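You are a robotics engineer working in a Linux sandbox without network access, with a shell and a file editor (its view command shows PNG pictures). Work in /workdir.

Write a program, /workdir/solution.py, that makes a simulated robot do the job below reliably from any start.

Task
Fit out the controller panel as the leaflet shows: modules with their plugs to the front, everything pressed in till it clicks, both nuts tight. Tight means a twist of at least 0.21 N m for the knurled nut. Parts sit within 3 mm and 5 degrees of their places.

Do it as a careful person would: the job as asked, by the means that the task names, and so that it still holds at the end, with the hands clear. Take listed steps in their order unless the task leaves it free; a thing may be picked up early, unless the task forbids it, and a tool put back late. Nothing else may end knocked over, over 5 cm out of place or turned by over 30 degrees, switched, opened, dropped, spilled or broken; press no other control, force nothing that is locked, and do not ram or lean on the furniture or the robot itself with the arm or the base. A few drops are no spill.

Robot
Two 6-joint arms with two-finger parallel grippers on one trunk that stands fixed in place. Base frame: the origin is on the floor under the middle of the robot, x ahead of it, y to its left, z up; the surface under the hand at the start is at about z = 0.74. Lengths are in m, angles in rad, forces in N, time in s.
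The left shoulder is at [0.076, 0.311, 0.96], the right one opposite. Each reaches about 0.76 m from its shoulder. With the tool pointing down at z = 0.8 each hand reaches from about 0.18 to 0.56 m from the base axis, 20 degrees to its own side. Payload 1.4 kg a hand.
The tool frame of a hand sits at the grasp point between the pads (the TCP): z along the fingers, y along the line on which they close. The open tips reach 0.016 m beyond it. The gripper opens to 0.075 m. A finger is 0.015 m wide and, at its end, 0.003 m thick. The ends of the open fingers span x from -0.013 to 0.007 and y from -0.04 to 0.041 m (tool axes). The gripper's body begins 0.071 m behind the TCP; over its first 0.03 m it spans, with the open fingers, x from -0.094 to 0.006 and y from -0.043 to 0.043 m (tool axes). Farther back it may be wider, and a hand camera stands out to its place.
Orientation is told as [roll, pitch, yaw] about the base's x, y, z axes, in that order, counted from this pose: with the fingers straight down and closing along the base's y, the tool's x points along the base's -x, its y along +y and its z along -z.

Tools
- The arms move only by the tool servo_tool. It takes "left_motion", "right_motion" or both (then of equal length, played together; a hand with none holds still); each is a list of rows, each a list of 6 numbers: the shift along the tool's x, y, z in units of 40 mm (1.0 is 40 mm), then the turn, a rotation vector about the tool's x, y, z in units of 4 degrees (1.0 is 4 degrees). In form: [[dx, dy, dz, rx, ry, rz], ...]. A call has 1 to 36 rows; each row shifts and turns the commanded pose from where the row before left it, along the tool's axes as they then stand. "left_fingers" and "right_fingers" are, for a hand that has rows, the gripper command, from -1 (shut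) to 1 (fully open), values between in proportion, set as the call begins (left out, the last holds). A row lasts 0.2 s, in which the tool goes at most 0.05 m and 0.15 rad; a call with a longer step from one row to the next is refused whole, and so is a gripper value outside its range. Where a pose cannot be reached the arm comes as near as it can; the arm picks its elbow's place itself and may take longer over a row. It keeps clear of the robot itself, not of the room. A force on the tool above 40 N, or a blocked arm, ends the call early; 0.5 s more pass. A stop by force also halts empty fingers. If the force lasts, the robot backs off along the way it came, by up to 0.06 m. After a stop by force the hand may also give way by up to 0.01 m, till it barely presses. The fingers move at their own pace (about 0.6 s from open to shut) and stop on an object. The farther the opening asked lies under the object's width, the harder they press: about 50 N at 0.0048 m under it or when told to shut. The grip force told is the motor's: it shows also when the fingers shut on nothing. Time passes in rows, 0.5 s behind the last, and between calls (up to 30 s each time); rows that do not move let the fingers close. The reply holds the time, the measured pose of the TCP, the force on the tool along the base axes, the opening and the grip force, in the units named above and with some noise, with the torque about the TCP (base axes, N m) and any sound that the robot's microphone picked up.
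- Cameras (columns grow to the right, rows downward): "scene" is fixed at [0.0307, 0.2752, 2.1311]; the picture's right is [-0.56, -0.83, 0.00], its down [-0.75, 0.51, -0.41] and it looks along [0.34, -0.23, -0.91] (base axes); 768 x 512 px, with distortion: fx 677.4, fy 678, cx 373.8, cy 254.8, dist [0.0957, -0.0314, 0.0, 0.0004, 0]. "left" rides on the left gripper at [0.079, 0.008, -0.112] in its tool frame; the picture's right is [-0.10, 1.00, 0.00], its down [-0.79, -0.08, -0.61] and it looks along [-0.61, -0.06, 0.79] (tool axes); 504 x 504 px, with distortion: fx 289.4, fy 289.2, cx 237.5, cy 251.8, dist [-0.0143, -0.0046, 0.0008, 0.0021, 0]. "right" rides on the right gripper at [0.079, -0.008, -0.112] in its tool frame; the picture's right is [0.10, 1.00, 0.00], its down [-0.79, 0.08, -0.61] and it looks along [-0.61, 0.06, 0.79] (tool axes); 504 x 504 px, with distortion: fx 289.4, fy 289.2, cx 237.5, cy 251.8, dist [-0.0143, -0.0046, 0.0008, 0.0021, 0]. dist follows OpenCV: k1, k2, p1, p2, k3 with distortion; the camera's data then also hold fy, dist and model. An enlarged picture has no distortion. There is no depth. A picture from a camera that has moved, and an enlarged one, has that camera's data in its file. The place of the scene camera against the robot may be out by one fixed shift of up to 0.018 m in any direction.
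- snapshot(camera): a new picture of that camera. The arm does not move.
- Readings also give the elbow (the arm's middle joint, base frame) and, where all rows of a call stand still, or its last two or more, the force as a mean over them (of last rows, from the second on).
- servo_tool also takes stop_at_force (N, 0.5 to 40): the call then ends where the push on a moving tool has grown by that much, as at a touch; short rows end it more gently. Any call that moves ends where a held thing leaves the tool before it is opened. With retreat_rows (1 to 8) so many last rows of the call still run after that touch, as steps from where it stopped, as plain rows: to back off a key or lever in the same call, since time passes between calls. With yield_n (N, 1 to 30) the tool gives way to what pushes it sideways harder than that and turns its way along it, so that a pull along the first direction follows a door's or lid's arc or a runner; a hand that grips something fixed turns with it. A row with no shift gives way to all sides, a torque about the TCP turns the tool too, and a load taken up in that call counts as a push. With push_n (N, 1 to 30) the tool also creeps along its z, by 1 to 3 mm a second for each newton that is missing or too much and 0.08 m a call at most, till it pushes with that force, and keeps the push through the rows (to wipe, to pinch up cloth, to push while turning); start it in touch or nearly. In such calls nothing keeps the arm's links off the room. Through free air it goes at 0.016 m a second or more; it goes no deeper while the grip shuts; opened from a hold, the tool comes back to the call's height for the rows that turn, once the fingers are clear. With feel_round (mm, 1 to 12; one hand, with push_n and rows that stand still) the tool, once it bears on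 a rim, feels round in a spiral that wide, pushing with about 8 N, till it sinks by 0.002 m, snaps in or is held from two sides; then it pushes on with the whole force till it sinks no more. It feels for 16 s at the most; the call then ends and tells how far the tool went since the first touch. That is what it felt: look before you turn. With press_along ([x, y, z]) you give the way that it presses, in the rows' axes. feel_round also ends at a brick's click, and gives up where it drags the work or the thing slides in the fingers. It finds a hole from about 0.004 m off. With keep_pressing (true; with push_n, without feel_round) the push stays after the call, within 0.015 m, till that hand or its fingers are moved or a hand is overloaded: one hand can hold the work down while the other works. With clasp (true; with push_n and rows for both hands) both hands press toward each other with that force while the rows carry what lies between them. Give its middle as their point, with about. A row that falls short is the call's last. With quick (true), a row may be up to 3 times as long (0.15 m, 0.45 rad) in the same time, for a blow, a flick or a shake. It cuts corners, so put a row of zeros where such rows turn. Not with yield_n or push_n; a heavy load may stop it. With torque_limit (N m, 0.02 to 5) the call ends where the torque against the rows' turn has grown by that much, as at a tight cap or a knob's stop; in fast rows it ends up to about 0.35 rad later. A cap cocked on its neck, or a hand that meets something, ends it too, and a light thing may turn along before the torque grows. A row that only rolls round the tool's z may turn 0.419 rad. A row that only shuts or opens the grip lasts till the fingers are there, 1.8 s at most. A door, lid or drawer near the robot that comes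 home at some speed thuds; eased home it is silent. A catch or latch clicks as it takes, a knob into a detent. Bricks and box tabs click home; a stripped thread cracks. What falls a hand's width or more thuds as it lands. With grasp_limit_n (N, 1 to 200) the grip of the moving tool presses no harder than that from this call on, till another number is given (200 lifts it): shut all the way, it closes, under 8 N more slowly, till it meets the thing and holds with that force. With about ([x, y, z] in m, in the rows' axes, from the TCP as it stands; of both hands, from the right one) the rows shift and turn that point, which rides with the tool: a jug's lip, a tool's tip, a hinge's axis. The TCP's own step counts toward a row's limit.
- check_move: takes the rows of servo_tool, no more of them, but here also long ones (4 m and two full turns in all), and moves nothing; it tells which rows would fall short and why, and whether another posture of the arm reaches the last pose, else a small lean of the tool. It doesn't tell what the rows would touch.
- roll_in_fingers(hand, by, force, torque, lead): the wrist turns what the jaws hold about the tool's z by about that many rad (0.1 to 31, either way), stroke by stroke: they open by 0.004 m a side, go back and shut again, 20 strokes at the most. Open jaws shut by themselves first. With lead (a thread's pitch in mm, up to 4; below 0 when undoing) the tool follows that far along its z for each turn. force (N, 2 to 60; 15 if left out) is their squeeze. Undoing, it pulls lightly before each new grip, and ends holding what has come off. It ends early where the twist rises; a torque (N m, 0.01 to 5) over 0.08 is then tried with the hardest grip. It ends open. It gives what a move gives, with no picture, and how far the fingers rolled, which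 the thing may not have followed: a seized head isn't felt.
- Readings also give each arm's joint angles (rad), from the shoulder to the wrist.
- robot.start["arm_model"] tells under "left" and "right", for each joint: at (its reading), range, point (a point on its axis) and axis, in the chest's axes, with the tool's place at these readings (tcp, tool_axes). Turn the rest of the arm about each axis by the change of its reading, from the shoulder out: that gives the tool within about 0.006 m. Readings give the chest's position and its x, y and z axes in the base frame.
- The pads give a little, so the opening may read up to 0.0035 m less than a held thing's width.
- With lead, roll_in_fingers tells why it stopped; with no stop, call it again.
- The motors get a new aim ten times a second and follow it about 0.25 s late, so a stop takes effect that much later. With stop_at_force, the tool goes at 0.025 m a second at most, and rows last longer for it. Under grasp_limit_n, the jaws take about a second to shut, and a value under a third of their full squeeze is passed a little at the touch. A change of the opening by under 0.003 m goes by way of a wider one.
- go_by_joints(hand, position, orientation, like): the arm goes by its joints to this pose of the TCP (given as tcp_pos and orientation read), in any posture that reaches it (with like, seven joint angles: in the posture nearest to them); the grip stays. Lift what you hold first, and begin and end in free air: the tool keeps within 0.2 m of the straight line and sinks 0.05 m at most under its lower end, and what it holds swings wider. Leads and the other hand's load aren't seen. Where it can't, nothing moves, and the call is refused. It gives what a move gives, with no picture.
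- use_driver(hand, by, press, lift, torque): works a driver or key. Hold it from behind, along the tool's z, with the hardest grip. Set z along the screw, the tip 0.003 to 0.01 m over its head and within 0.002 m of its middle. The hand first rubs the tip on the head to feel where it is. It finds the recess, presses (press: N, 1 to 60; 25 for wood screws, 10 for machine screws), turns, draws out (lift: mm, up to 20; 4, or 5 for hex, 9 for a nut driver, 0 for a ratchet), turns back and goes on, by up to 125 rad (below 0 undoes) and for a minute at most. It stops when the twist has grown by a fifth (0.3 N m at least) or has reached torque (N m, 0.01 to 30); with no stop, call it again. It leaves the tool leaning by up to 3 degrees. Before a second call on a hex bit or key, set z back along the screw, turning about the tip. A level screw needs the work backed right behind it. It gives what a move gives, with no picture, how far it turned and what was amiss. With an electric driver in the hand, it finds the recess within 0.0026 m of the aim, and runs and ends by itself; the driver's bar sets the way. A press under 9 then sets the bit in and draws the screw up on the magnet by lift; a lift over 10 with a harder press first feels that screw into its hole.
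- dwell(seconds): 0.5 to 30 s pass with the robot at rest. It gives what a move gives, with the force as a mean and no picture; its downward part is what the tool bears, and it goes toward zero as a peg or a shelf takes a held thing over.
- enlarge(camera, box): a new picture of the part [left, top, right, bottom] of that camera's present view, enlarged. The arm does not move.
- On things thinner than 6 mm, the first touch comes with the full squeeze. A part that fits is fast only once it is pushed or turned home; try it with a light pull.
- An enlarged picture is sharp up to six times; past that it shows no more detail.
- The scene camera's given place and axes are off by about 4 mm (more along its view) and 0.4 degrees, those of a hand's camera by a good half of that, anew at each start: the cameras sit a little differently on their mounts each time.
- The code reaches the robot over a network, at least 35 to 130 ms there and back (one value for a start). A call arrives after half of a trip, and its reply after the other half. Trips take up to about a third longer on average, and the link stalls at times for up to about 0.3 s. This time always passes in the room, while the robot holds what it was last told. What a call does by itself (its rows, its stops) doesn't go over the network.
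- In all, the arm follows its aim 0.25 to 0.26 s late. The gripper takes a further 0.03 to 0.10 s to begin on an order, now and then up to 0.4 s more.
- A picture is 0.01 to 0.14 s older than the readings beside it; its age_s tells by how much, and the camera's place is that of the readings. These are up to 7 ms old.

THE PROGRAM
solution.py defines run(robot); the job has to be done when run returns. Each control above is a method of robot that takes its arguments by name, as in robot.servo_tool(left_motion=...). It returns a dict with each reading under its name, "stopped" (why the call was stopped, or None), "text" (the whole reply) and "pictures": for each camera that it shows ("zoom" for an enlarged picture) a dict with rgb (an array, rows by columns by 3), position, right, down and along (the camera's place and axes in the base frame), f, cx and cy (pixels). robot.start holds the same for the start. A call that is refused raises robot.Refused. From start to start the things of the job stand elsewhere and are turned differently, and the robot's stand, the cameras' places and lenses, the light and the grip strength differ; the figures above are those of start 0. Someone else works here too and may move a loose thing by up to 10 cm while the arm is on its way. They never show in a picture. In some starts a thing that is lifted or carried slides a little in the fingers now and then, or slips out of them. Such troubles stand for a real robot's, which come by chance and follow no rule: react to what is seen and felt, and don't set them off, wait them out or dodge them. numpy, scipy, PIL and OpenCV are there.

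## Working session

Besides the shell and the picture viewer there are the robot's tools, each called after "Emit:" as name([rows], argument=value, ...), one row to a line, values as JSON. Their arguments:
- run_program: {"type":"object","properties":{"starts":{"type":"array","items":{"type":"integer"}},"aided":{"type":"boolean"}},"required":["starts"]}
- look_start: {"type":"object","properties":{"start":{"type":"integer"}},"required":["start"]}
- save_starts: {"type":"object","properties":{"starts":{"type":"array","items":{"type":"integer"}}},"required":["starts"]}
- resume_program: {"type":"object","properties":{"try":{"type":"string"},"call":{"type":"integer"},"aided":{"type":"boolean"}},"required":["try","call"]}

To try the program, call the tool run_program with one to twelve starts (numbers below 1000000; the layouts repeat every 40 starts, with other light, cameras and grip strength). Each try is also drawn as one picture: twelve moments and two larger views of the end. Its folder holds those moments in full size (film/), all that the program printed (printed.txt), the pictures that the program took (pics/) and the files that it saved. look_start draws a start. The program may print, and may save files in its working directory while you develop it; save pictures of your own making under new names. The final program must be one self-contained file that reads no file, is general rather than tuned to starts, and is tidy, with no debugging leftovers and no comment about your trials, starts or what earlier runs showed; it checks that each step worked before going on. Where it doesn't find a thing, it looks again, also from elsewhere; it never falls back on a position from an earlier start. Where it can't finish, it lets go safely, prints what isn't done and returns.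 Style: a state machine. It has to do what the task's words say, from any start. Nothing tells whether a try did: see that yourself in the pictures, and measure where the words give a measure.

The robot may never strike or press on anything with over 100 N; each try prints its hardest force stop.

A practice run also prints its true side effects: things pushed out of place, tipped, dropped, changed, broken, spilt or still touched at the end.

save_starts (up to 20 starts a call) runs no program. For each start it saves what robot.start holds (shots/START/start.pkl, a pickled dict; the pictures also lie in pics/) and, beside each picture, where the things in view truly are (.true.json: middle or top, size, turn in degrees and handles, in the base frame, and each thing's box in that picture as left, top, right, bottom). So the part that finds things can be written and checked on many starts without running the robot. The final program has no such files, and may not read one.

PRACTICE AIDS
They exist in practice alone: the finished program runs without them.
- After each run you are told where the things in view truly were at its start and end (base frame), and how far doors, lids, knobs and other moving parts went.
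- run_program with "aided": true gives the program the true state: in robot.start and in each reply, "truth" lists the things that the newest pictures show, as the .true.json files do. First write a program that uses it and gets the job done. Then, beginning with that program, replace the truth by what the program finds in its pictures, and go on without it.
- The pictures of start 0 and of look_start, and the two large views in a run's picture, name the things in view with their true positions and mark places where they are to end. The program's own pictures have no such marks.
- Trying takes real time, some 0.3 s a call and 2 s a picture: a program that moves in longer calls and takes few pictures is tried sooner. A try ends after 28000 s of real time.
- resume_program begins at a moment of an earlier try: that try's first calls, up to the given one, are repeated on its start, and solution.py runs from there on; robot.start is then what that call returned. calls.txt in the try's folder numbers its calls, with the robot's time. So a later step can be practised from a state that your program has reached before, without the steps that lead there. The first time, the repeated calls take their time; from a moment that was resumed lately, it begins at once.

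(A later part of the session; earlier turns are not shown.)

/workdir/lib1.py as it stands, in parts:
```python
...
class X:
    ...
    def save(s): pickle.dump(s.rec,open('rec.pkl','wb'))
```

```bash
cd /workdir; ls runs/036_start1038 | head; ls runs/036_start1038/pics | wc -l; head -c 1500 runs/036_start1038/calls.txt; echo; grep -n -i -E "snap|click|thud|left the tool" runs/036_start1038/calls.txt | cut -c1-220 | head -60; for d in runs/0[0-3]*; do echo "$(basename $d | cut -c1-3) $(stat -c %Y $d/film.png 2>/dev/null) $(wc -l < $d/calls.txt 2>/dev/null)"; done | awk '{n[$1]++; if($2>t[$1])t[$1]=$2; if($3>c[$1])c[$1]=$3} END{for(k in n) print k,n[k],t[k],c[k]}' | sort | awk '{print $1,$2,($3-p)/60,$4; p=$3}'
```

```text
calls.txt
film
film.png
pics
printed.txt
solution.py
758
1 3.6 s servo_tool
2 7.3 s servo_tool
3 7.4 s snapshot
4 7.5 s enlarge
5 7.6 s enlarge
6 7.8 s enlarge
7 7.9 s enlarge
8 8.0 s enlarge
9 8.2 s enlarge
10 8.3 s enlarge
11 8.4 s enlarge
12 8.6 s enlarge
13 10.9 s servo_tool
14 11.0 s enlarge
15 12.7 s servo_tool
16 12.9 s enlarge
17 14.0 s servo_tool
18 14.1 s enlarge
19 15.6 s servo_tool
20 15.8 s enlarge
21 16.9 s servo_tool
22 21.9 s servo_tool
23 22.1 s snapshot
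24 25.0 s servo_tool
25 25.1 s snapshot
26 30.4 s servo_tool
27 36.1 s servo_tool
28 36.2 s snapshot
29 39.0 s servo_tool
30 39.1 s snapshot
31 42.8 s servo_tool
32 42.9 s snapshot
33 43.0 s enlarge
34 43.2 s enlarge
35 46.1 s servo_tool
36 46.3 s snapshot
37 46.4 s enlarge
38 46.5 s enlarge
39 49.0 s servo_tool
40 49.1 s snapshot
41 49.3 s enlarge
42 49.4 s enlarge
43 54.0 s servo_tool
44 58.6 s servo_tool
45 58.8 s snapshot
46 58.9 s enlarge
47 59.0 s enlarge
48 62.0 s servo_tool
49 62.1 s snapshot
50 62.3 s enlarge
51 62.4 s enlarge
52 65.1 s servo_tool
53 65.2 s snapshot
54 65.3 s enlarge
55 65.5 s enlarge
56 70.1 s servo_tool
57 70.2 s snapshot
58 70.3 s enlarge
59 70.5 s enlarge
60 70.6 s enlarge
61 70.8 s enlarge
62 70.9 s enlarge
63 71.0 s enlarge
64 71.2 s enlarge
65 71.3 s enlarge
66 71.4 s enlarge
67 106.0 s servo_tool
68 107.9 s servo_tool
69 108.0 s snapshot
70 109.5 s servo_tool
71 109.6 s enlarge
72 111.8 s servo_tool
73 113.4 s servo_tool
74 115.1 s servo_tool
75 115.2 s enlarge
76 118.1 s servo_tool
77 120.7 s servo_tool
78 120.8 s snapshot
79 122.
3:3 7.4 s snapshot
23:23 22.1 s snapshot
25:25 25.1 s snapshot
28:28 36.2 s snapshot
30:30 39.1 s snapshot
32:32 42.9 s snapshot
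36:36 46.3 s snapshot
40:40 49.1 s snapshot
45:45 58.8 s snapshot
49:49 62.1 s snapshot
53:53 65.2 s snapshot
57:57 70.2 s snapshot
69:69 108.0 s snapshot
78:78 120.8 s snapshot
90:90 141.3 s snapshot
107:107 170.5 s snapshot
112:112 178.2 s snapshot
121:121 191.3 s snapshot
150:150 230.5 s snapshot
159:159 246.0 s snapshot
183:183 277.1 s snapshot
187:187 283.1 s snapshot
192:192 289.3 s snapshot
201:201 302.4 s snapshot
227:227 337.6 s snapshot
236:236 351.1 s snapshot
263:263 385.6 s snapshot
272:272 398.2 s snapshot
296:296 439.1 s snapshot
305:305 451.7 s snapshot
321:321 478.6 s snapshot
330:330 491.9 s snapshot
344:344 514.9 s snapshot
353:353 528.0 s snapshot
366:366 548.9 s snapshot
376:376 563.8 s snapshot
388:388 584.6 s snapshot
397:397 600.8 s snapshot
409:409 618.9 s snapshot
418:418 631.9 s snapshot
431:431 657.2 s snapshot
440:440 673.7 s snapshot
452:452 696.3 s snapshot
454:454 701.4 s snapshot
459:459 718.9 s snapshot
476:476 746.7 s snapshot
481:481 754.3 s snapshot
492:492 773.4 s snapshot
517:517 815.9 s snapshot
522:522 827.2 s snapshot
529:529 831.3 s snapshot
537:537 845.2 s snapshot
546:546 857.3 s snapshot
558:558 874.4 s snapshot
567:567 886.5 s snapshot
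579:579 903.0 s snapshot
588:588 914.6 s snapshot
601:601 939.4 s snapshot
610:610 953.3 s snapshot
618:618 966.4 s snapshot
001 1 0.133333 
003 1 0.216667 
004 1 0.633333 
005 4 0.416667 
006 2 0.8 
007 3 -1.91667 
008 2 1.86667 
009 6 2.56667 
010 8 0.6 
011 8 2.25 
012 1 -6.85 
013 10 24.0333 
014 12 -15.8167 
015 1 -8.93333 
016 12 4.21667 
017 12 -1.43333 
018 12 15.7833 
019 12 -4.36667 
020 12 -14 
021 12 7.06667 
022 12 0.0833333 
023 12 7.13333 
027 12 8.73333 
028 12 -22.2333 
029 12 14.8667 
030 12 4.96667 
031 12 -3.3 
032 10 -2.11667 
033 6 -6.78333 
034 9 10.2167 
035 10 -16.4333 
036 10 15.3333 bash: runs/015_start4/calls.txt: No such file or directory
```

View /workdir/runs/036_start1038/film.png

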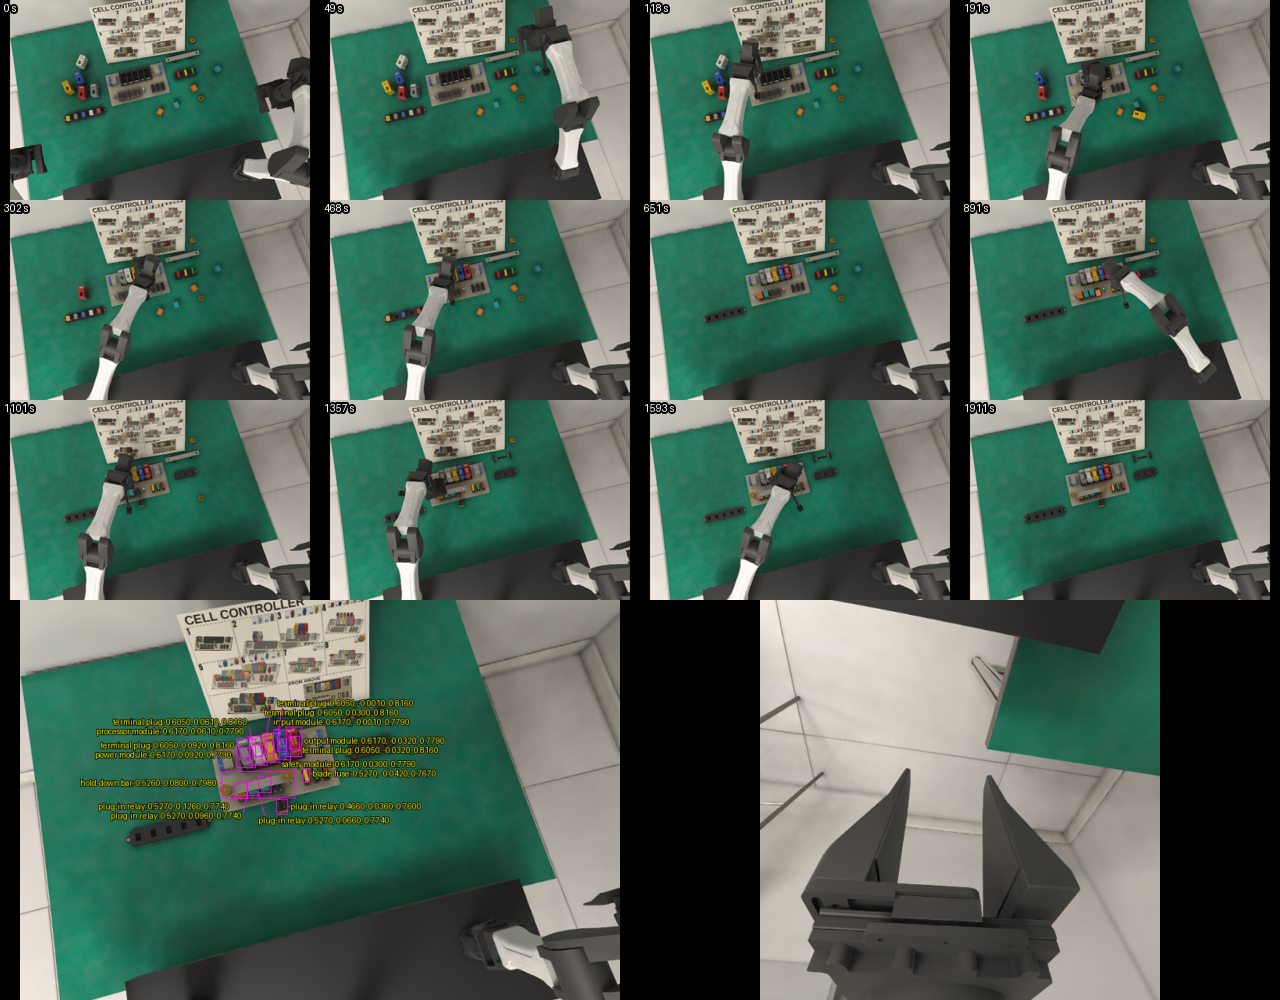

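View /workdir/runs/036_start1001/film.png

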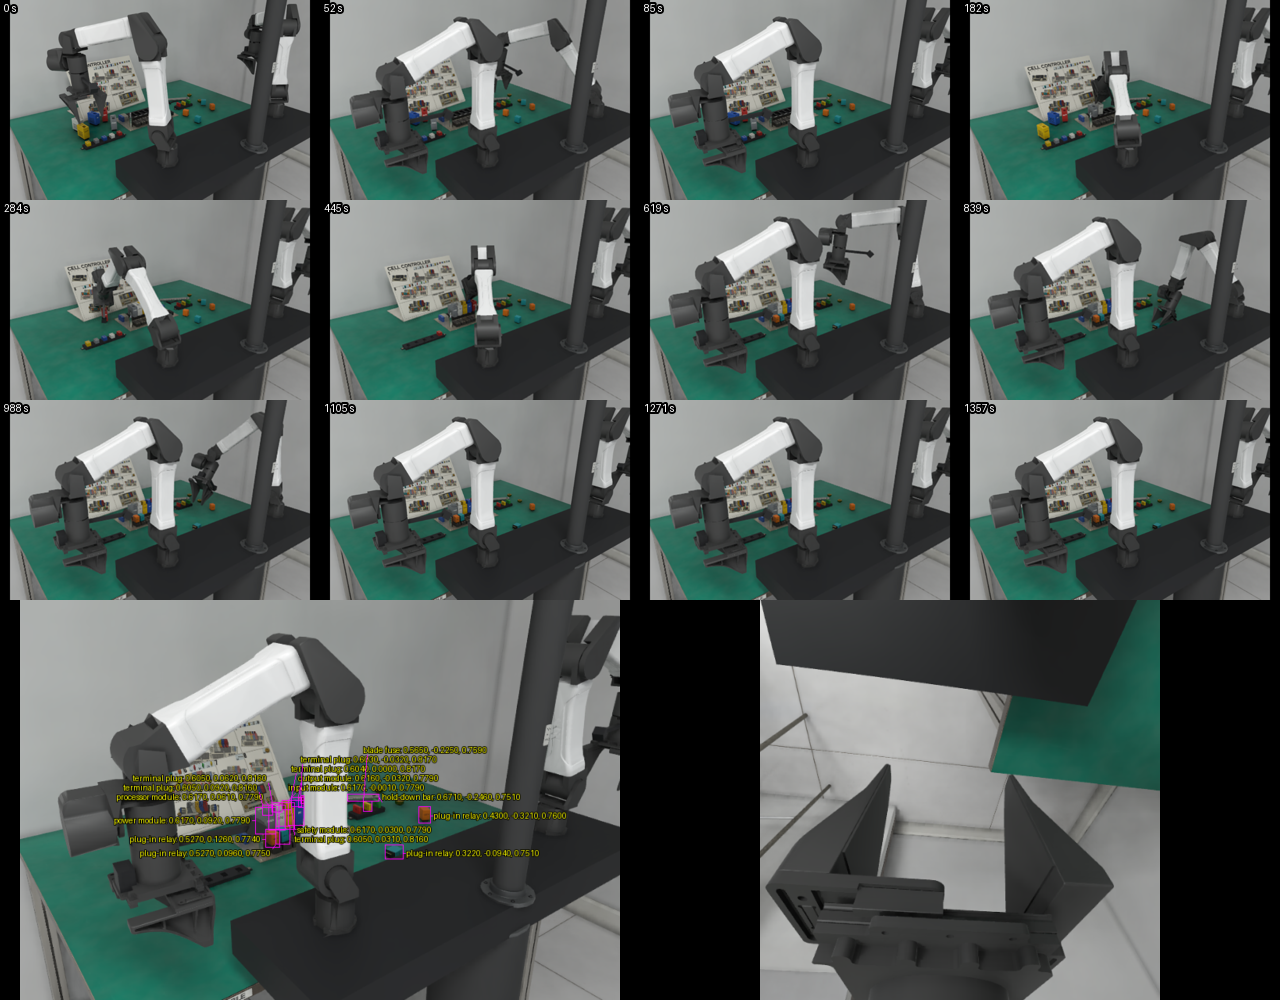

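```bash
cd /workdir; sed -n 350,505p src/h_job.py
```

```text
        return self.way_home() or (self.plan if self.has_moved(8, 10) else self.pick)

    def has_moved(self, shifts, turns):
        """Whether the part lies more than so many mm or degrees from where the move was planned for it."""
        moved = gap(self.origin, self.part.pose)
        return np.linalg.norm(moved[:3]) > shifts * MM or np.linalg.norm(moved[3:]) > turns * DEG

    def pick(self):
        """Lowers the fingers around the part, shuts them and lifts it. For a flat one they bear on the table."""
        hand, part, move = self.hand, self.part, self.move
        self.failures.append(move)
        hand.sounds.clear()
        for height in (6, 3):
            hand.glide([self.above(height)], 0.5 if height > 3 else 0.2)
            if not hand.sight_closely(part, hand.close_up(part, part.pose)):
                return self.look_around
            if self.has_moved(15, 20):
                return self.plan
            aside = (inv(self.above(height)) @ hand.pose)[1, 3] / MM
            if abs(aside) < (hand.opening - move.span) / 2 - 2.5:
                break
        entry = part.footing @ move.entry
        hand.glide([entry], 0.2)
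        short = gap(entry, hand.pose)[2]
        if short > 1.5 * MM:
            hand.glide([raised(entry, -0.5 * short)], 0.2)
        if gap(entry, hand.pose)[2] > 5 * MM:
            hand.lift(30)
            self.failures += [move, move]
            return self.find if len(self.failures) > 5 else self.plan
        if part.on_table and apply(entry, PAD * MM)[:, 2].min() < TABLE_Z + 4.5 * MM:
            force = -UP * (8 if part.kind is BAR else 2.5)
            hand.send(hand.aim + np.outer((0.5, 1), hand.bend(hand.q, force, entry[:3, 3])))
        slide = (inv(hand.pose) @ entry)[:3, 3] * (1, 0, 1)
        with contextlib.suppress(Blocked):
            hand.send(hand.aim, 0, still=3)
        if not move.width - 4.5 < hand.opening < move.width + 7:
            hand.relax()
            hand.grip(min(move.span + 12, FULL_OPENING))
            hand.lift(30)
            return self.look_around
        hand.load, hand.hold = part, frame(slide) @ inv(move.held)
        self.origin, part.pose, part.clicked = part.footing, None, False
        if not hand.hoist(raised(hand.pose, 45 * MM)) or hand.reading("finger_force") < 15:
            part.pose = self.origin
            self.failures.append(move)
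            hand.relax()
            hand.release(12)
            hand.lift(25)
            return self.look_around
        hand.search_load(hand.close_up(part, hand.pose @ hand.hold), 3)
        self.misses = 0
        return self.carry

    def carry(self):
        """Chooses where to take the part, as it now lies in the fingers."""
        front_seen = self.part.kind is not MODULE or tilt_of(self.origin) < 45 * DEG
        ready = self.part is self.waiting[0] and front_seen and (self.hand.holds_firmly or self.tries["set_down"] > 3)
        self.move = self.planner.load_to_seat(self.hand) if ready else None
        return self.set_down if self.move is None else self.hover

    def set_down(self):
        """Stands the part on the table, to be taken anew."""
        hand, part = self.hand, self.part
        move = self.planner.load_to_stand(hand) or self.planner.load_to_table(hand)
        target = self.origin if move is None else move.target
        hand.travel(raised(target, 25 * MM) @ inv(hand.hold))
        hand.sight_load(hand.close_up(part, hand.pose @ hand.hold), 3, 4)
        hand.glide([raised(target, 14 * MM) @ inv(hand.hold)], 0.3)
        Descent(hand, target @ inv(hand.hold), target[:3, 3]).run(2.0)
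        hand.relax()
        spot = (hand.pose @ hand.hold)[:3, 3]
        part.lies(frame((*spot[:2], target[2, 3]), target[:3, :3]), doubt_of((6, 6, 0.5), (0.7, 0.7, 4)))
        hand.release(8)
        hand.lift(30)
        return self.look_around

    # ------------------------------------------------------------ fitting

    def over_seat(self, height):
        """The part's pose so many mm above where it first touches the panel."""
        part, target = self.part, self.move.target
        return raised(target, part.goal[2, 3] + (part.kind.touch + height) * MM - target[2, 3])

    def hover(self):
        """Brings the part over its seat and measures both."""
        hand, part = self.hand, self.part
        point = self.over_seat(0)[:3, 3]
        steps = np.array([(0, 0, 32), (0, -14, 32), (0, 14, 32), (0, 0, 50), (0, 0, 70)])
        poses = np.array([shift(*self.panel.pose[:3, :3] @ step) @ self.over_seat(0) for step in steps])
        costs = (self.planner.terrain.crowding(poses, part.shape.skin) + [0, 0.3, 0.3, 1.2, 1.8]
                 + lenient_strain(hand, poses @ inv(hand.hold), round(hand.opening), self.planner.terrain))
        hand.travel(poses[costs.argmin()] @ inv(hand.hold))
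        picture, hold = hand.picture(), hand.hold
        seen = hand.search_load(picture, 2)
        if not (hand.sight(self.panel, picture, point) and seen):
            return self.back_off
        if np.linalg.norm(gap(hold, hand.hold)[3:]) > 6 * DEG:
            return self.carry
        hand.glide([self.over_seat(15) @ inv(hand.hold)], 0.3)
        picture = hand.close_up(part, hand.pose @ hand.hold, part.goal)
        hand.sight(self.panel, picture, point)
        hand.sight_load(picture, 1, 1)
        self.descent = Descent(hand, self.over_seat(0) @ inv(hand.hold), point)
        return self.land

    def sunk(self, miss):
        """How many mm the part is in at such a miss; for the bar, at its higher end."""
        return -miss[2] / MM - BAR_HOLE * abs(miss[3]) * (self.part.kind is BAR)

    def land(self):
        """Lands the part lightly on its socket and looks whether it is in, or near enough to be pushed in."""
        kind, descent = self.part.kind, self.descent
        descent.run()
        pose = self.hand.load_in_place()
        if pose is None:
            return self.back_off
        self.miss = gap(self.over_seat(0), pose)
        if np.linalg.norm(self.miss[:2]) > 12 * MM or self.miss[2] > 10 * MM:
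            return self.back_off
        if kind is NUT and self.sunk(self.miss) > 5:
            return self.push
        if kind is NUT:
            # It rests on the stud, so what height it seems to have is an error along the line of sight.
            sight = pose[:3, 3] - (self.hand.pose @ self.hand.mount)[:3, 3]
            self.miss[:2] -= sight[:2] / min(sight[2], -np.linalg.norm(sight[:2])) * np.clip(self.miss[2], -2 * MM, MM)
            return self.adjust
        aside = np.abs(self.miss[:2] - descent.spot).max() / MM + abs(self.miss[5]) * BAR_HOLE * (kind is BAR)
        return self.push if self.sunk(self.miss) > 1.5 or aside < 1.5 + 0.1 * descent.runs else self.adjust

    def adjust(self):
        if self.descent.runs >= (12 if self.part.kind is NUT else 8):
            return self.back_off
        self.descent.take_out(self.miss)
        return self.land

    def back_off(self):
        """Lifts the part off to begin again, every other time with a new grip."""
        self.hand.relax()
        self.hand.lift(25)
        return self.hover if self.tries["back_off"] % 2 else self.set_down

    def push(self):
        """Pushes the part in, harder and with a wiggle if need be. One that came in aslant only goes partway."""
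        hand, kind, descent = self.hand, self.part.kind, self.descent
        aslant = tilt_of(self.move.target) > 1 * DEG
        if kind is BAR:
            forces, depth, enough, least = (6, 7), kind.touch, 14, 9
        elif kind is NUT:
            forces, depth, enough, least = (5, 5), kind.touch - kind.catch, 7.5, 5.5
        elif aslant:
            forces, depth, enough, least = (7, 8), kind.touch - kind.catch, 3, 2.5
        else:
            forces, depth, enough, least = CLICK_FORCES, kind.touch, np.inf, min(3.5, kind.touch - kind.catch - 0.3)
        aside = self.miss[:2] - descent.spot
        sunk, righting = self.sunk(self.miss), np.zeros(2)
```

```bash
cd /workdir; cat > m3.py <<'E'
import sys, glob, re, os
from PIL import Image, ImageDraw
d, lo, hi, out = sys.argv[1], float(sys.argv[2]), float(sys.argv[3]), sys.argv[4]; S = int(sys.argv[5]) if len(sys.argv) > 5 else 200
calls = [l.split() for l in open(d + '/calls.txt')]
shots = [(int(c[0]), float(c[1]), c[3]) for c in calls if len(c) > 3 and c[3] in ('snapshot', 'enlarge')]
files = sorted(glob.glob(d + '/pics/*.png'), key=lambda f: int(os.path.basename(f).split('_')[0]))
t = {int(c[0]): float(c[1]) for c in calls if c and c[0].isdigit()}
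print(len(shots), len(files), [os.path.basename(f) for f in files[:8]])
files = [f for f in files if int(os.path.basename(f).split('_')[0]) > 0]
sel = [(f, s) for f, s in zip(files, shots) if lo <= s[1] <= hi]
n = 1600 // S; im = Image.new('RGB', (n * S, S * ((len(sel) + n - 1) // n)))
for i, (f, s) in enumerate(sel):
    p = Image.open(f).convert('RGB').resize((S, S)); ImageDraw.Draw(p).text((2, 2), f'{s[0]} {s[1]:.0f}s {os.path.basename(f)[:-4]}', fill='yellow'); im.paste(p, (i % n * S, i // n * S))
im.save(out); print(len(sel))
E
python m3.py runs/036_start1038 610 960 v/a1.png; python m3.py runs/036_start1001 560 860 v/a2.png; cat runs/036_start1038/printed.txt; ls runs/036_start1038/film
```

```text
376 379 ['000_scene.png', '000_left.png', '000_right.png', '004_scene.png', '005_zoom.png', '006_zoom.png', '007_zoom.png', '008_zoom.png']
77
462 465 ['000_scene.png', '000_left.png', '000_right.png', '004_scene.png', '005_zoom.png', '006_zoom.png', '007_zoom.png', '008_zoom.png']
98
approach: stopped in row 4 (right hand): the held thing left the tool; the commanded pose is now the measured one
The orange relay has clicked in, but couldn't be pressed flat.
screw: stopped in row 22 (left hand): the held thing left the tool; the commanded pose is now the measured one
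A nut stands a twist that reads 0.62 N m.
A nut stands a twist that reads 0.61 N m.
The panel is fitted out.
00_0s.png
01_49s.png
02_118s.png
03_191s.png
04_302s.png
05_468s.png
06_651s.png
07_891s.png
08_1101s.png
09_1357s.png
10_1593s.png
11_1911s.png
```

View /workdir/v/a1.png

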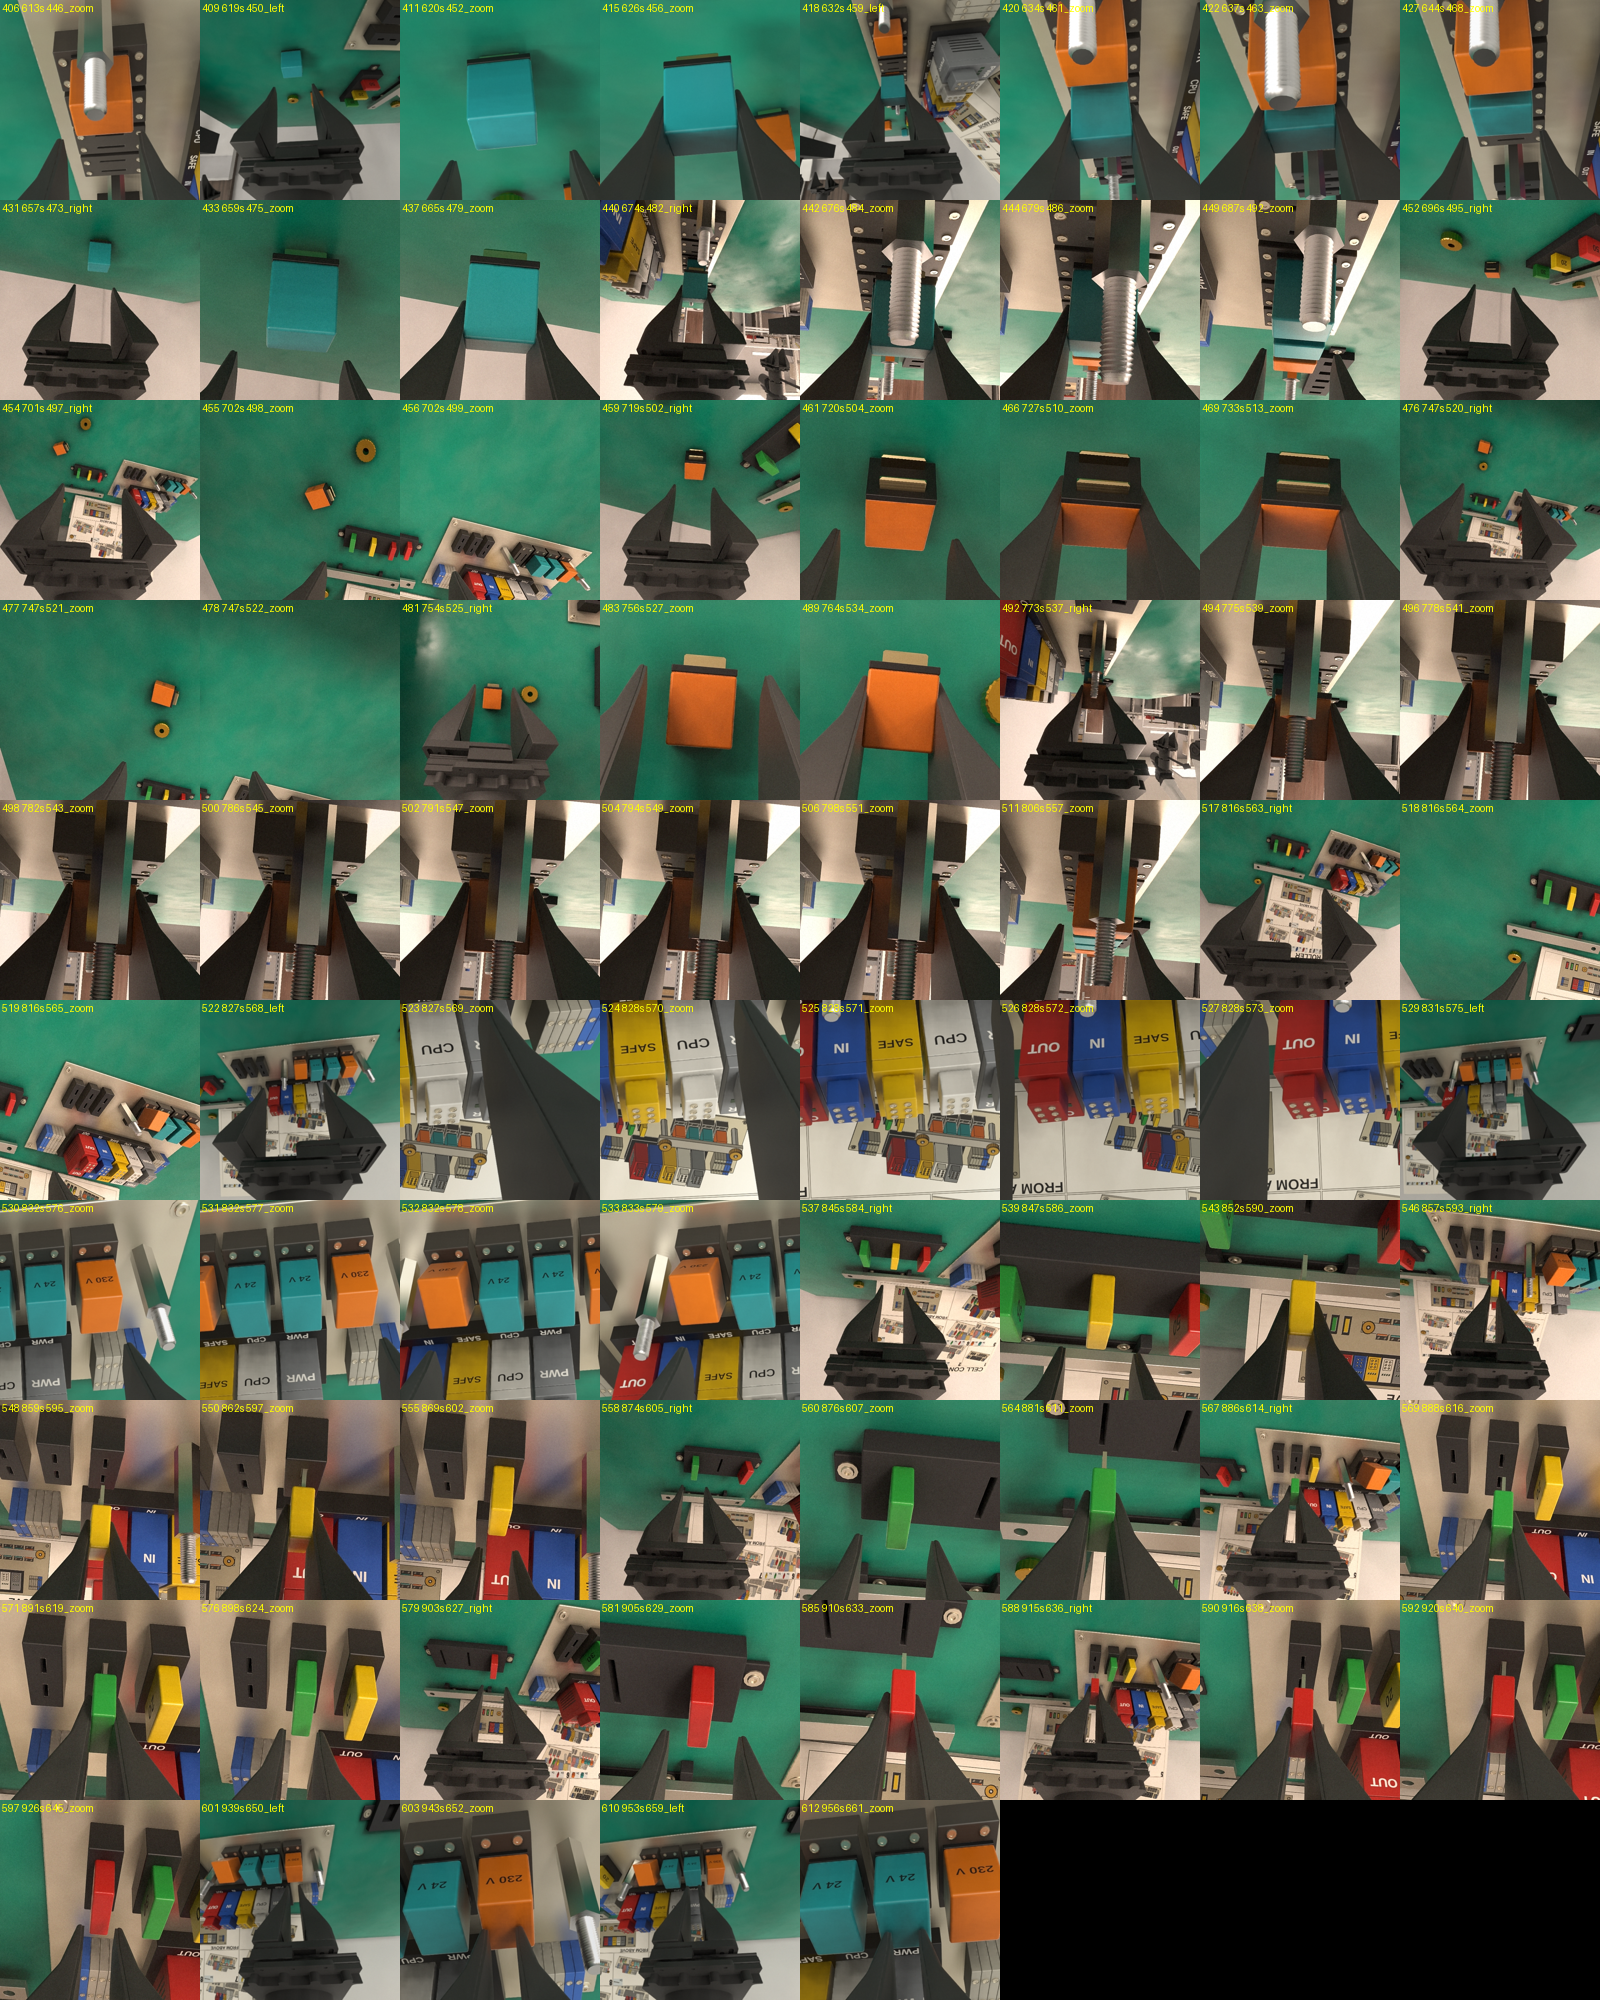

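View /workdir/v/a2.png

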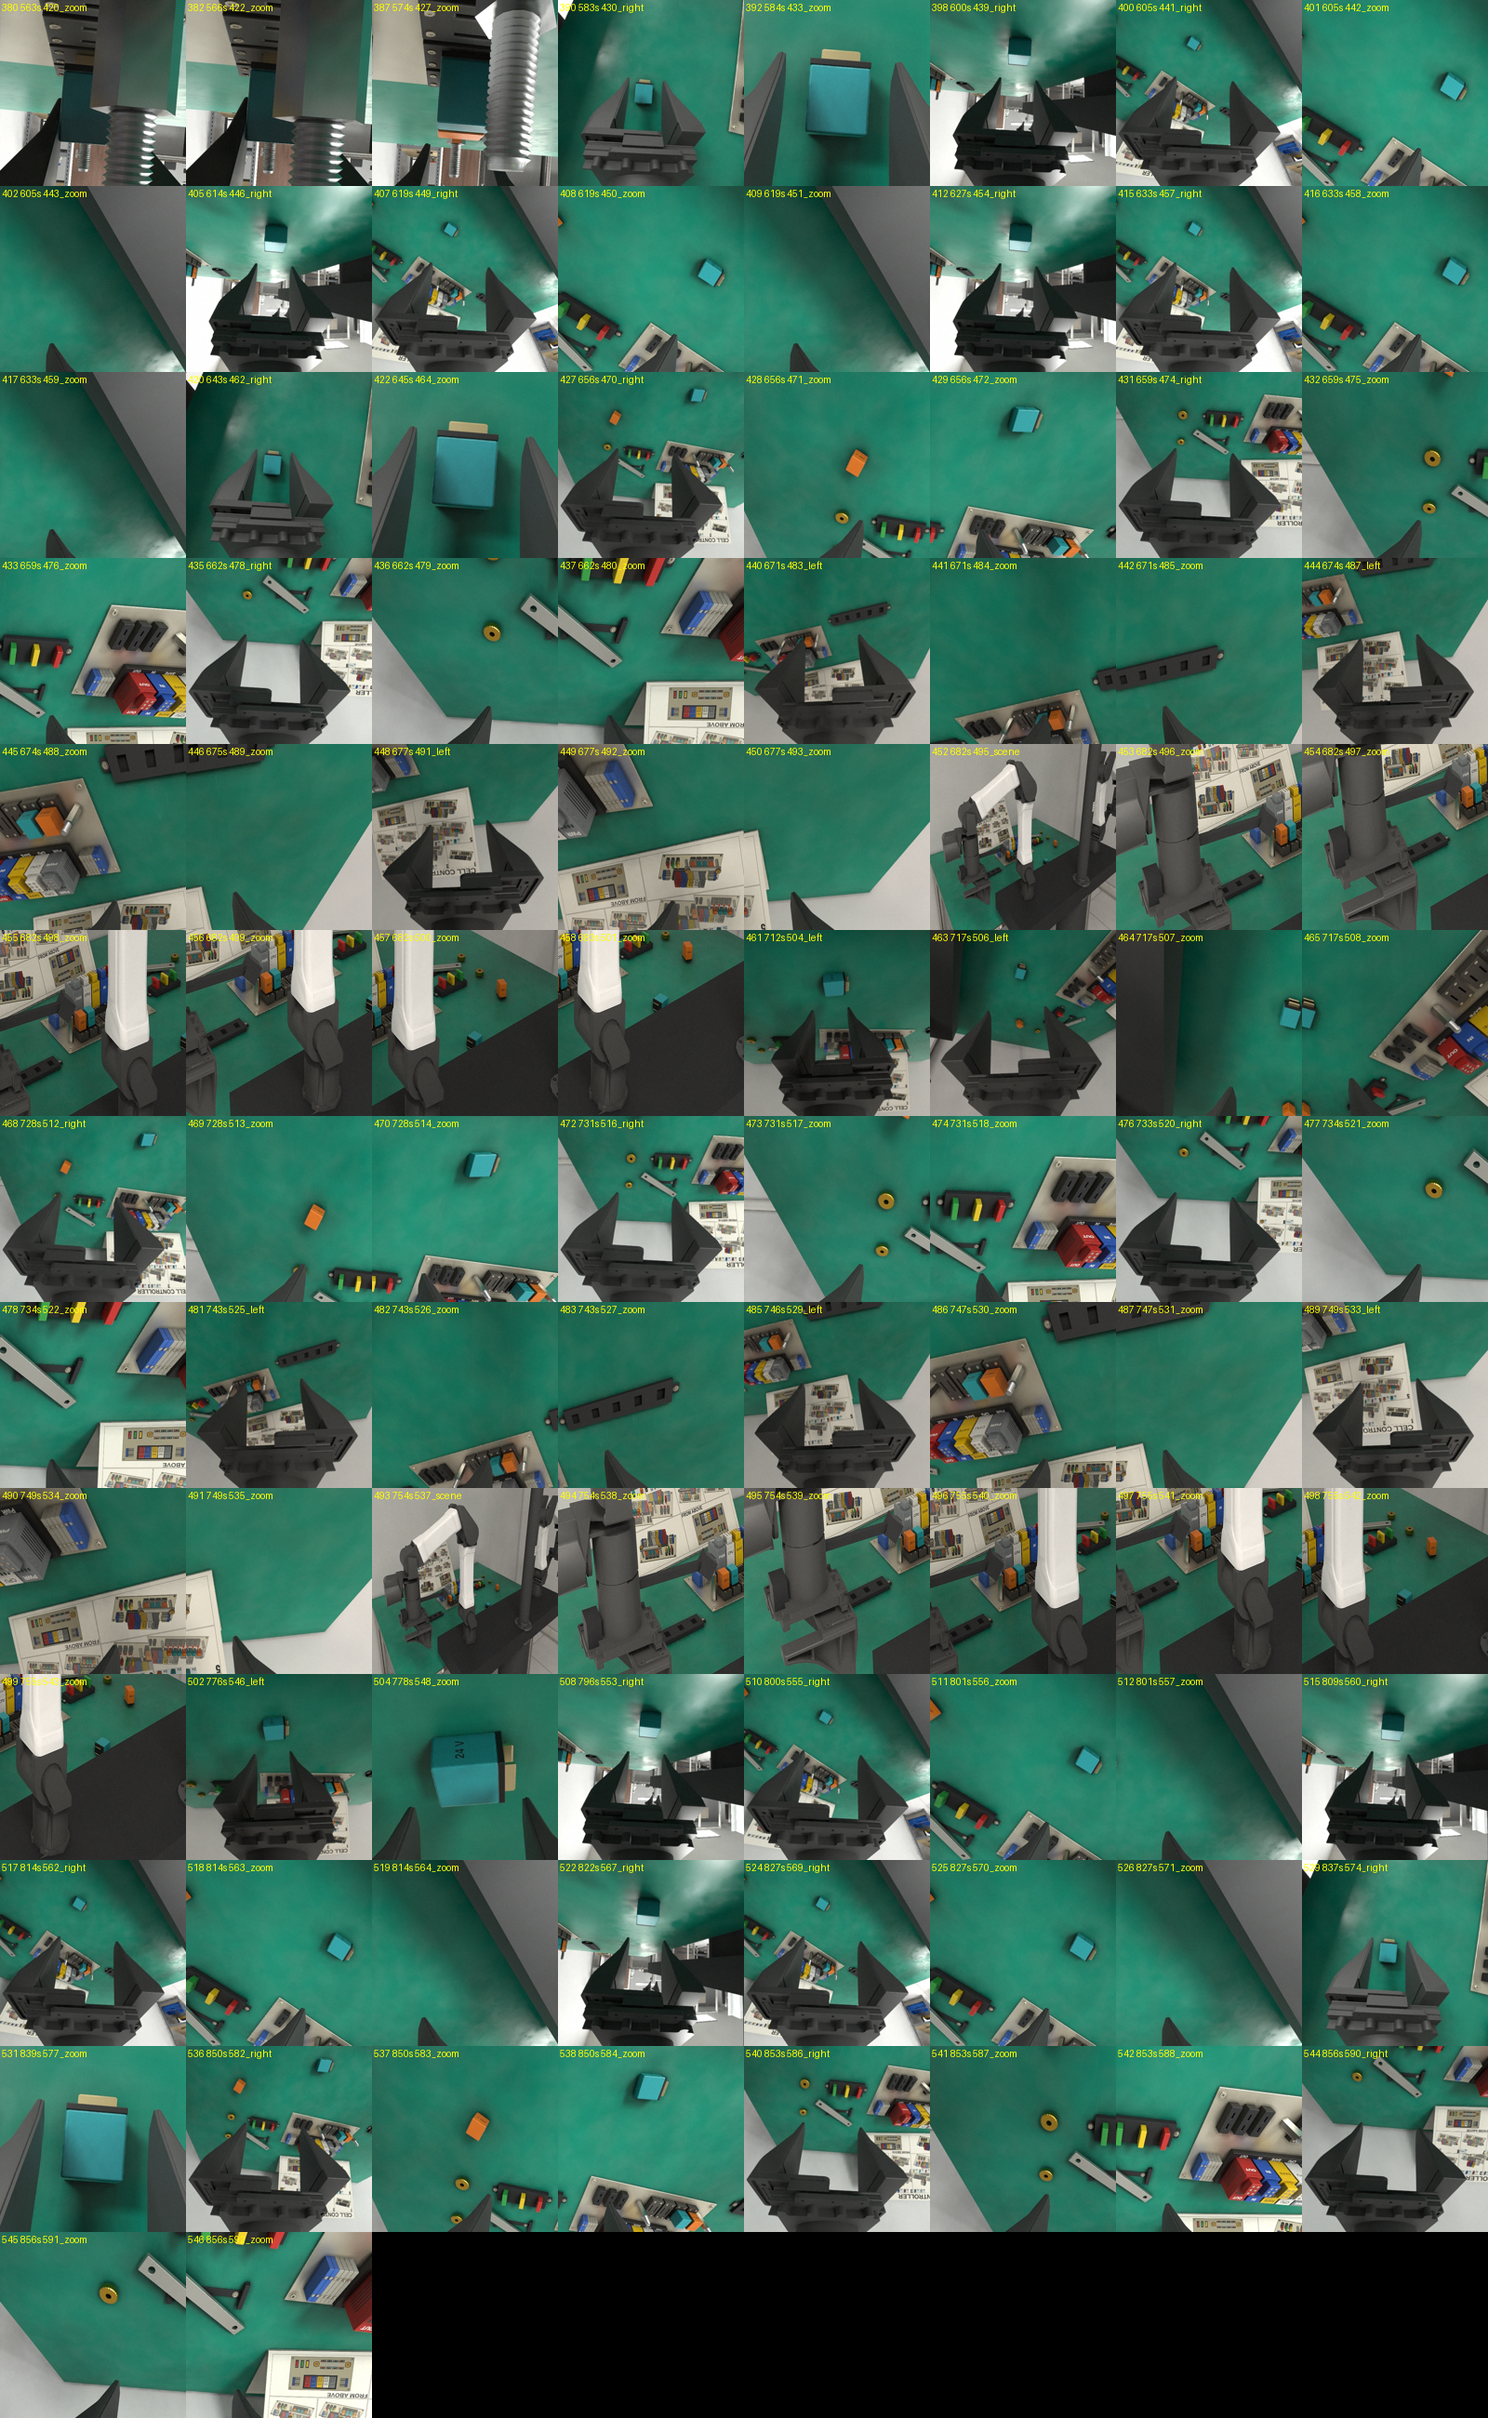

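```bash
cd /workdir; python - <<'E'
import glob, os, json
for d in ['runs/036_start1038','runs/036_start1027','runs/036_start1006','runs/035_start10']:
    fs = sorted(glob.glob(d+'/pics/*.png'), key=lambda f:int(os.path.basename(f).split('_')[0])); t=[os.stat(f).st_mtime for f in fs]
    print(d, [round(t[i]-t[0]) for i in range(0,len(t),len(t)//8)], round(t[-1]-t[0]), round(os.stat(d+'/film.png').st_mtime-t[0]), t[0])
for n in ['430_right','433_zoom','439_right','464_zoom']:
    print(n, open(f'runs/036_start1001/pics/{n}.json').read()[:420].replace('\n','').replace('  ',''))
E
nproc; sed -n '388,400p;418,428p' runs/036_start1001/calls.txt | tr '\n' ';'; python m3.py runs/036_start1038 958 1085 v/a1.png; python m3.py runs/036_start1001 470 562 v/a2.png; grep -n "STAND\|stand" src/[a-g]_*.py | head -40
```

```text
runs/036_start1038 [0, 0, 0, 0, 0, 0, 0, 0, 0] 0 0 0.0
runs/036_start1027 [0, 0, 0, 0, 0, 0, 0, 0, 0] 0 0 0.0
runs/036_start1006 [0, 0, 0, 0, 0, 0, 0, 0] 0 0 0.0
runs/035_start10 [0, 0, 0, 0, 0, 0, 0, 0] 0 0 0.0
430_right {"position": [0.3204, -0.1185, 0.9316], "right": [0.9663, 0.2501, 0.0604], "down": [0.2558, -0.9589, -0.1223], "along": [0.0274, 0.1336, -0.9907], "f": 289.4, "cx": 237.5, "cy": 251.8, "fy": 289.2, "dist": [-0.0143, -0.0046, 0.0008, 0.0021, 0], "model": "radial", "age_s": 0.095}
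433_zoom {"position": [0.319, -0.1177, 0.9141], "right": [0.9689, 0.2417, 0.0527], "down": [0.2465, -0.9618, -0.1193], "along": [0.0219, 0.1286, -0.9915], "f": 936.9, "cx": 255.7, "cy": 279.0, "age_s": 0.107}
439_right {"position": [0.3529, -0.2297, 0.8228], "right": [-0.9679, -0.2437, -0.0615], "down": [-0.093, 0.12, 0.9884], "along": [-0.2335, 0.9624, -0.1388], "f": 289.4, "cx": 237.5, "cy": 251.8, "fy": 289.2, "dist": [-0.0143, -0.0046, 0.0008, 0.0021, 0], "model": "radial", "age_s": 0.107}
464_zoom {"position": [0.321, -0.117, 0.9139], "right": [0.9676, 0.2474, 0.0497], "down": [0.2515, -0.9612, -0.113], "along": [0.0197, 0.1219, -0.9923], "f": 936.4, "cx": 263.9, "cy": 285.7, "age_s": 0.089}
2
388 580.5 s servo_tool;389 582.9 s servo_tool;390 583.0 s snapshot;391 584.4 s servo_tool;392 584.5 s enlarge;393 586.7 s servo_tool;394 588.1 s servo_tool;395 589.7 s servo_tool;396 597.8 s servo_tool;397 600.2 s servo_tool;398 600.3 s snapshot;399 605.0 s servo_tool;400 605.1 s snapshot;418 640.9 s servo_tool;419 643.3 s servo_tool;420 643.4 s snapshot;421 645.0 s servo_tool;422 645.1 s enlarge;423 647.3 s servo_tool;424 648.7 s servo_tool;425 650.3 s servo_tool;426 655.5 s servo_tool;427 655.6 s snapshot;428 655.8 s enlarge;376 379 ['000_scene.png', '000_left.png', '000_right.png', '004_scene.png', '005_zoom.png', '006_zoom.png', '007_zoom.png', '008_zoom.png']
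32
462 465 ['000_scene.png', '000_left.png', '000_right.png', '004_scene.png', '005_zoom.png', '006_zoom.png', '007_zoom.png', '008_zoom.png']
21
src/c_parts.py:208:        """Whether it stands in its socket or on its stud, be it home or not."""
src/f_find.py:107:    One that was upset may also stand on its head, and a nut on its rim."""
src/g_plan.py:103:    """One hand takes a part with a grip and brings it to a target, which is its seat or a stand on the table."""
src/g_plan.py:168:def stands_for(points, turns, terrain):
src/g_plan.py:170:    stands = [frame((x, y, TABLE_Z - (points @ R.T)[:, 2].min()), turn(UP * yaw * DEG) @ R)
src/g_plan.py:172:    stands = np.reshape(stands, (-1, 4, 4))
src/g_plan.py:173:    return stands[terrain.crowding(stands, points[::4]) == 0]
src/g_plan.py:182:        self.known_stands = {}
src/g_plan.py:219:    def stands(self, any_way):
src/g_plan.py:220:        """The stands, and for each what the way on from there to the seat costs."""
src/g_plan.py:221:        if any_way in self.known_stands:
src/g_plan.py:222:            return self.known_stands[any_way]
src/g_plan.py:228:        stands = stands_for(self.part.shape.skin, [turn(np.array(rotvec) * DEG) for rotvec in turns], self.terrain)
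src/g_plan.py:229:        grips = Grips([row for up in {upward_axis(stand) for stand in stands}
src/g_plan.py:231:        onward = np.full(len(stands), np.inf)
src/g_plan.py:232:        links = [(grips.cost + strain(hand, stands[:, None] @ grips.held, grips.span + 8, self.terrain),
src/g_plan.py:239:        self.known_stands[any_way] = stands, onward
src/g_plan.py:240:        return stands, onward
src/g_plan.py:242:    def to_stand(self, any_way):
src/g_plan.py:243:        """The best move to a stand from which the part can go on, if there is one."""
src/g_plan.py:244:        stands, onward = self.stands(any_way)
src/g_plan.py:245:        stands, onward = stands[np.isfinite(onward)], onward[np.isfinite(onward)]
src/g_plan.py:252:            leaving = strain(hand, stands[:, None] @ grips.held, grips.span + 8, self.terrain)
src/g_plan.py:253:            moves.append(self.cheapest(hand, grips, stands, 4 + taking + leaving + 0.7 * onward[:, None]))
src/g_plan.py:257:        return self.to_stand(False) or self.to_stand(True)
src/g_plan.py:260:        """The move straight to the seat or, where there is none or it has failed too often, one to a stand."""
src/g_plan.py:282:    def load_to_stand(self, hand):
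src/g_plan.py:283:        """The best move to a stand for the part as it lies in the fingers, if there is one.
src/g_plan.py:287:            stands, onward = self.stands(any_way)
src/g_plan.py:288:            leaving = lenient_strain(hand, stands[:, None] @ grips.held, grips.width + 8, self.terrain)
src/g_plan.py:289:            move = self.cheapest(hand, grips, stands, leaving + np.minimum(onward, limit)[:, None])
src/g_plan.py:291:                onward += 2 * (np.linalg.norm(stands[:, :3, 3] - move.target[:3, 3], axis=1) < 50 * MM)
src/g_plan.py:300:        spots = stands_for(points, [(hand.pose @ hand.hold)[:3, :3]], self.terrain)
src/g_plan.py:307:    Where it lies flat it is pulled nearer by a hole; where it leans or stands on edge it is pushed flat."""
```

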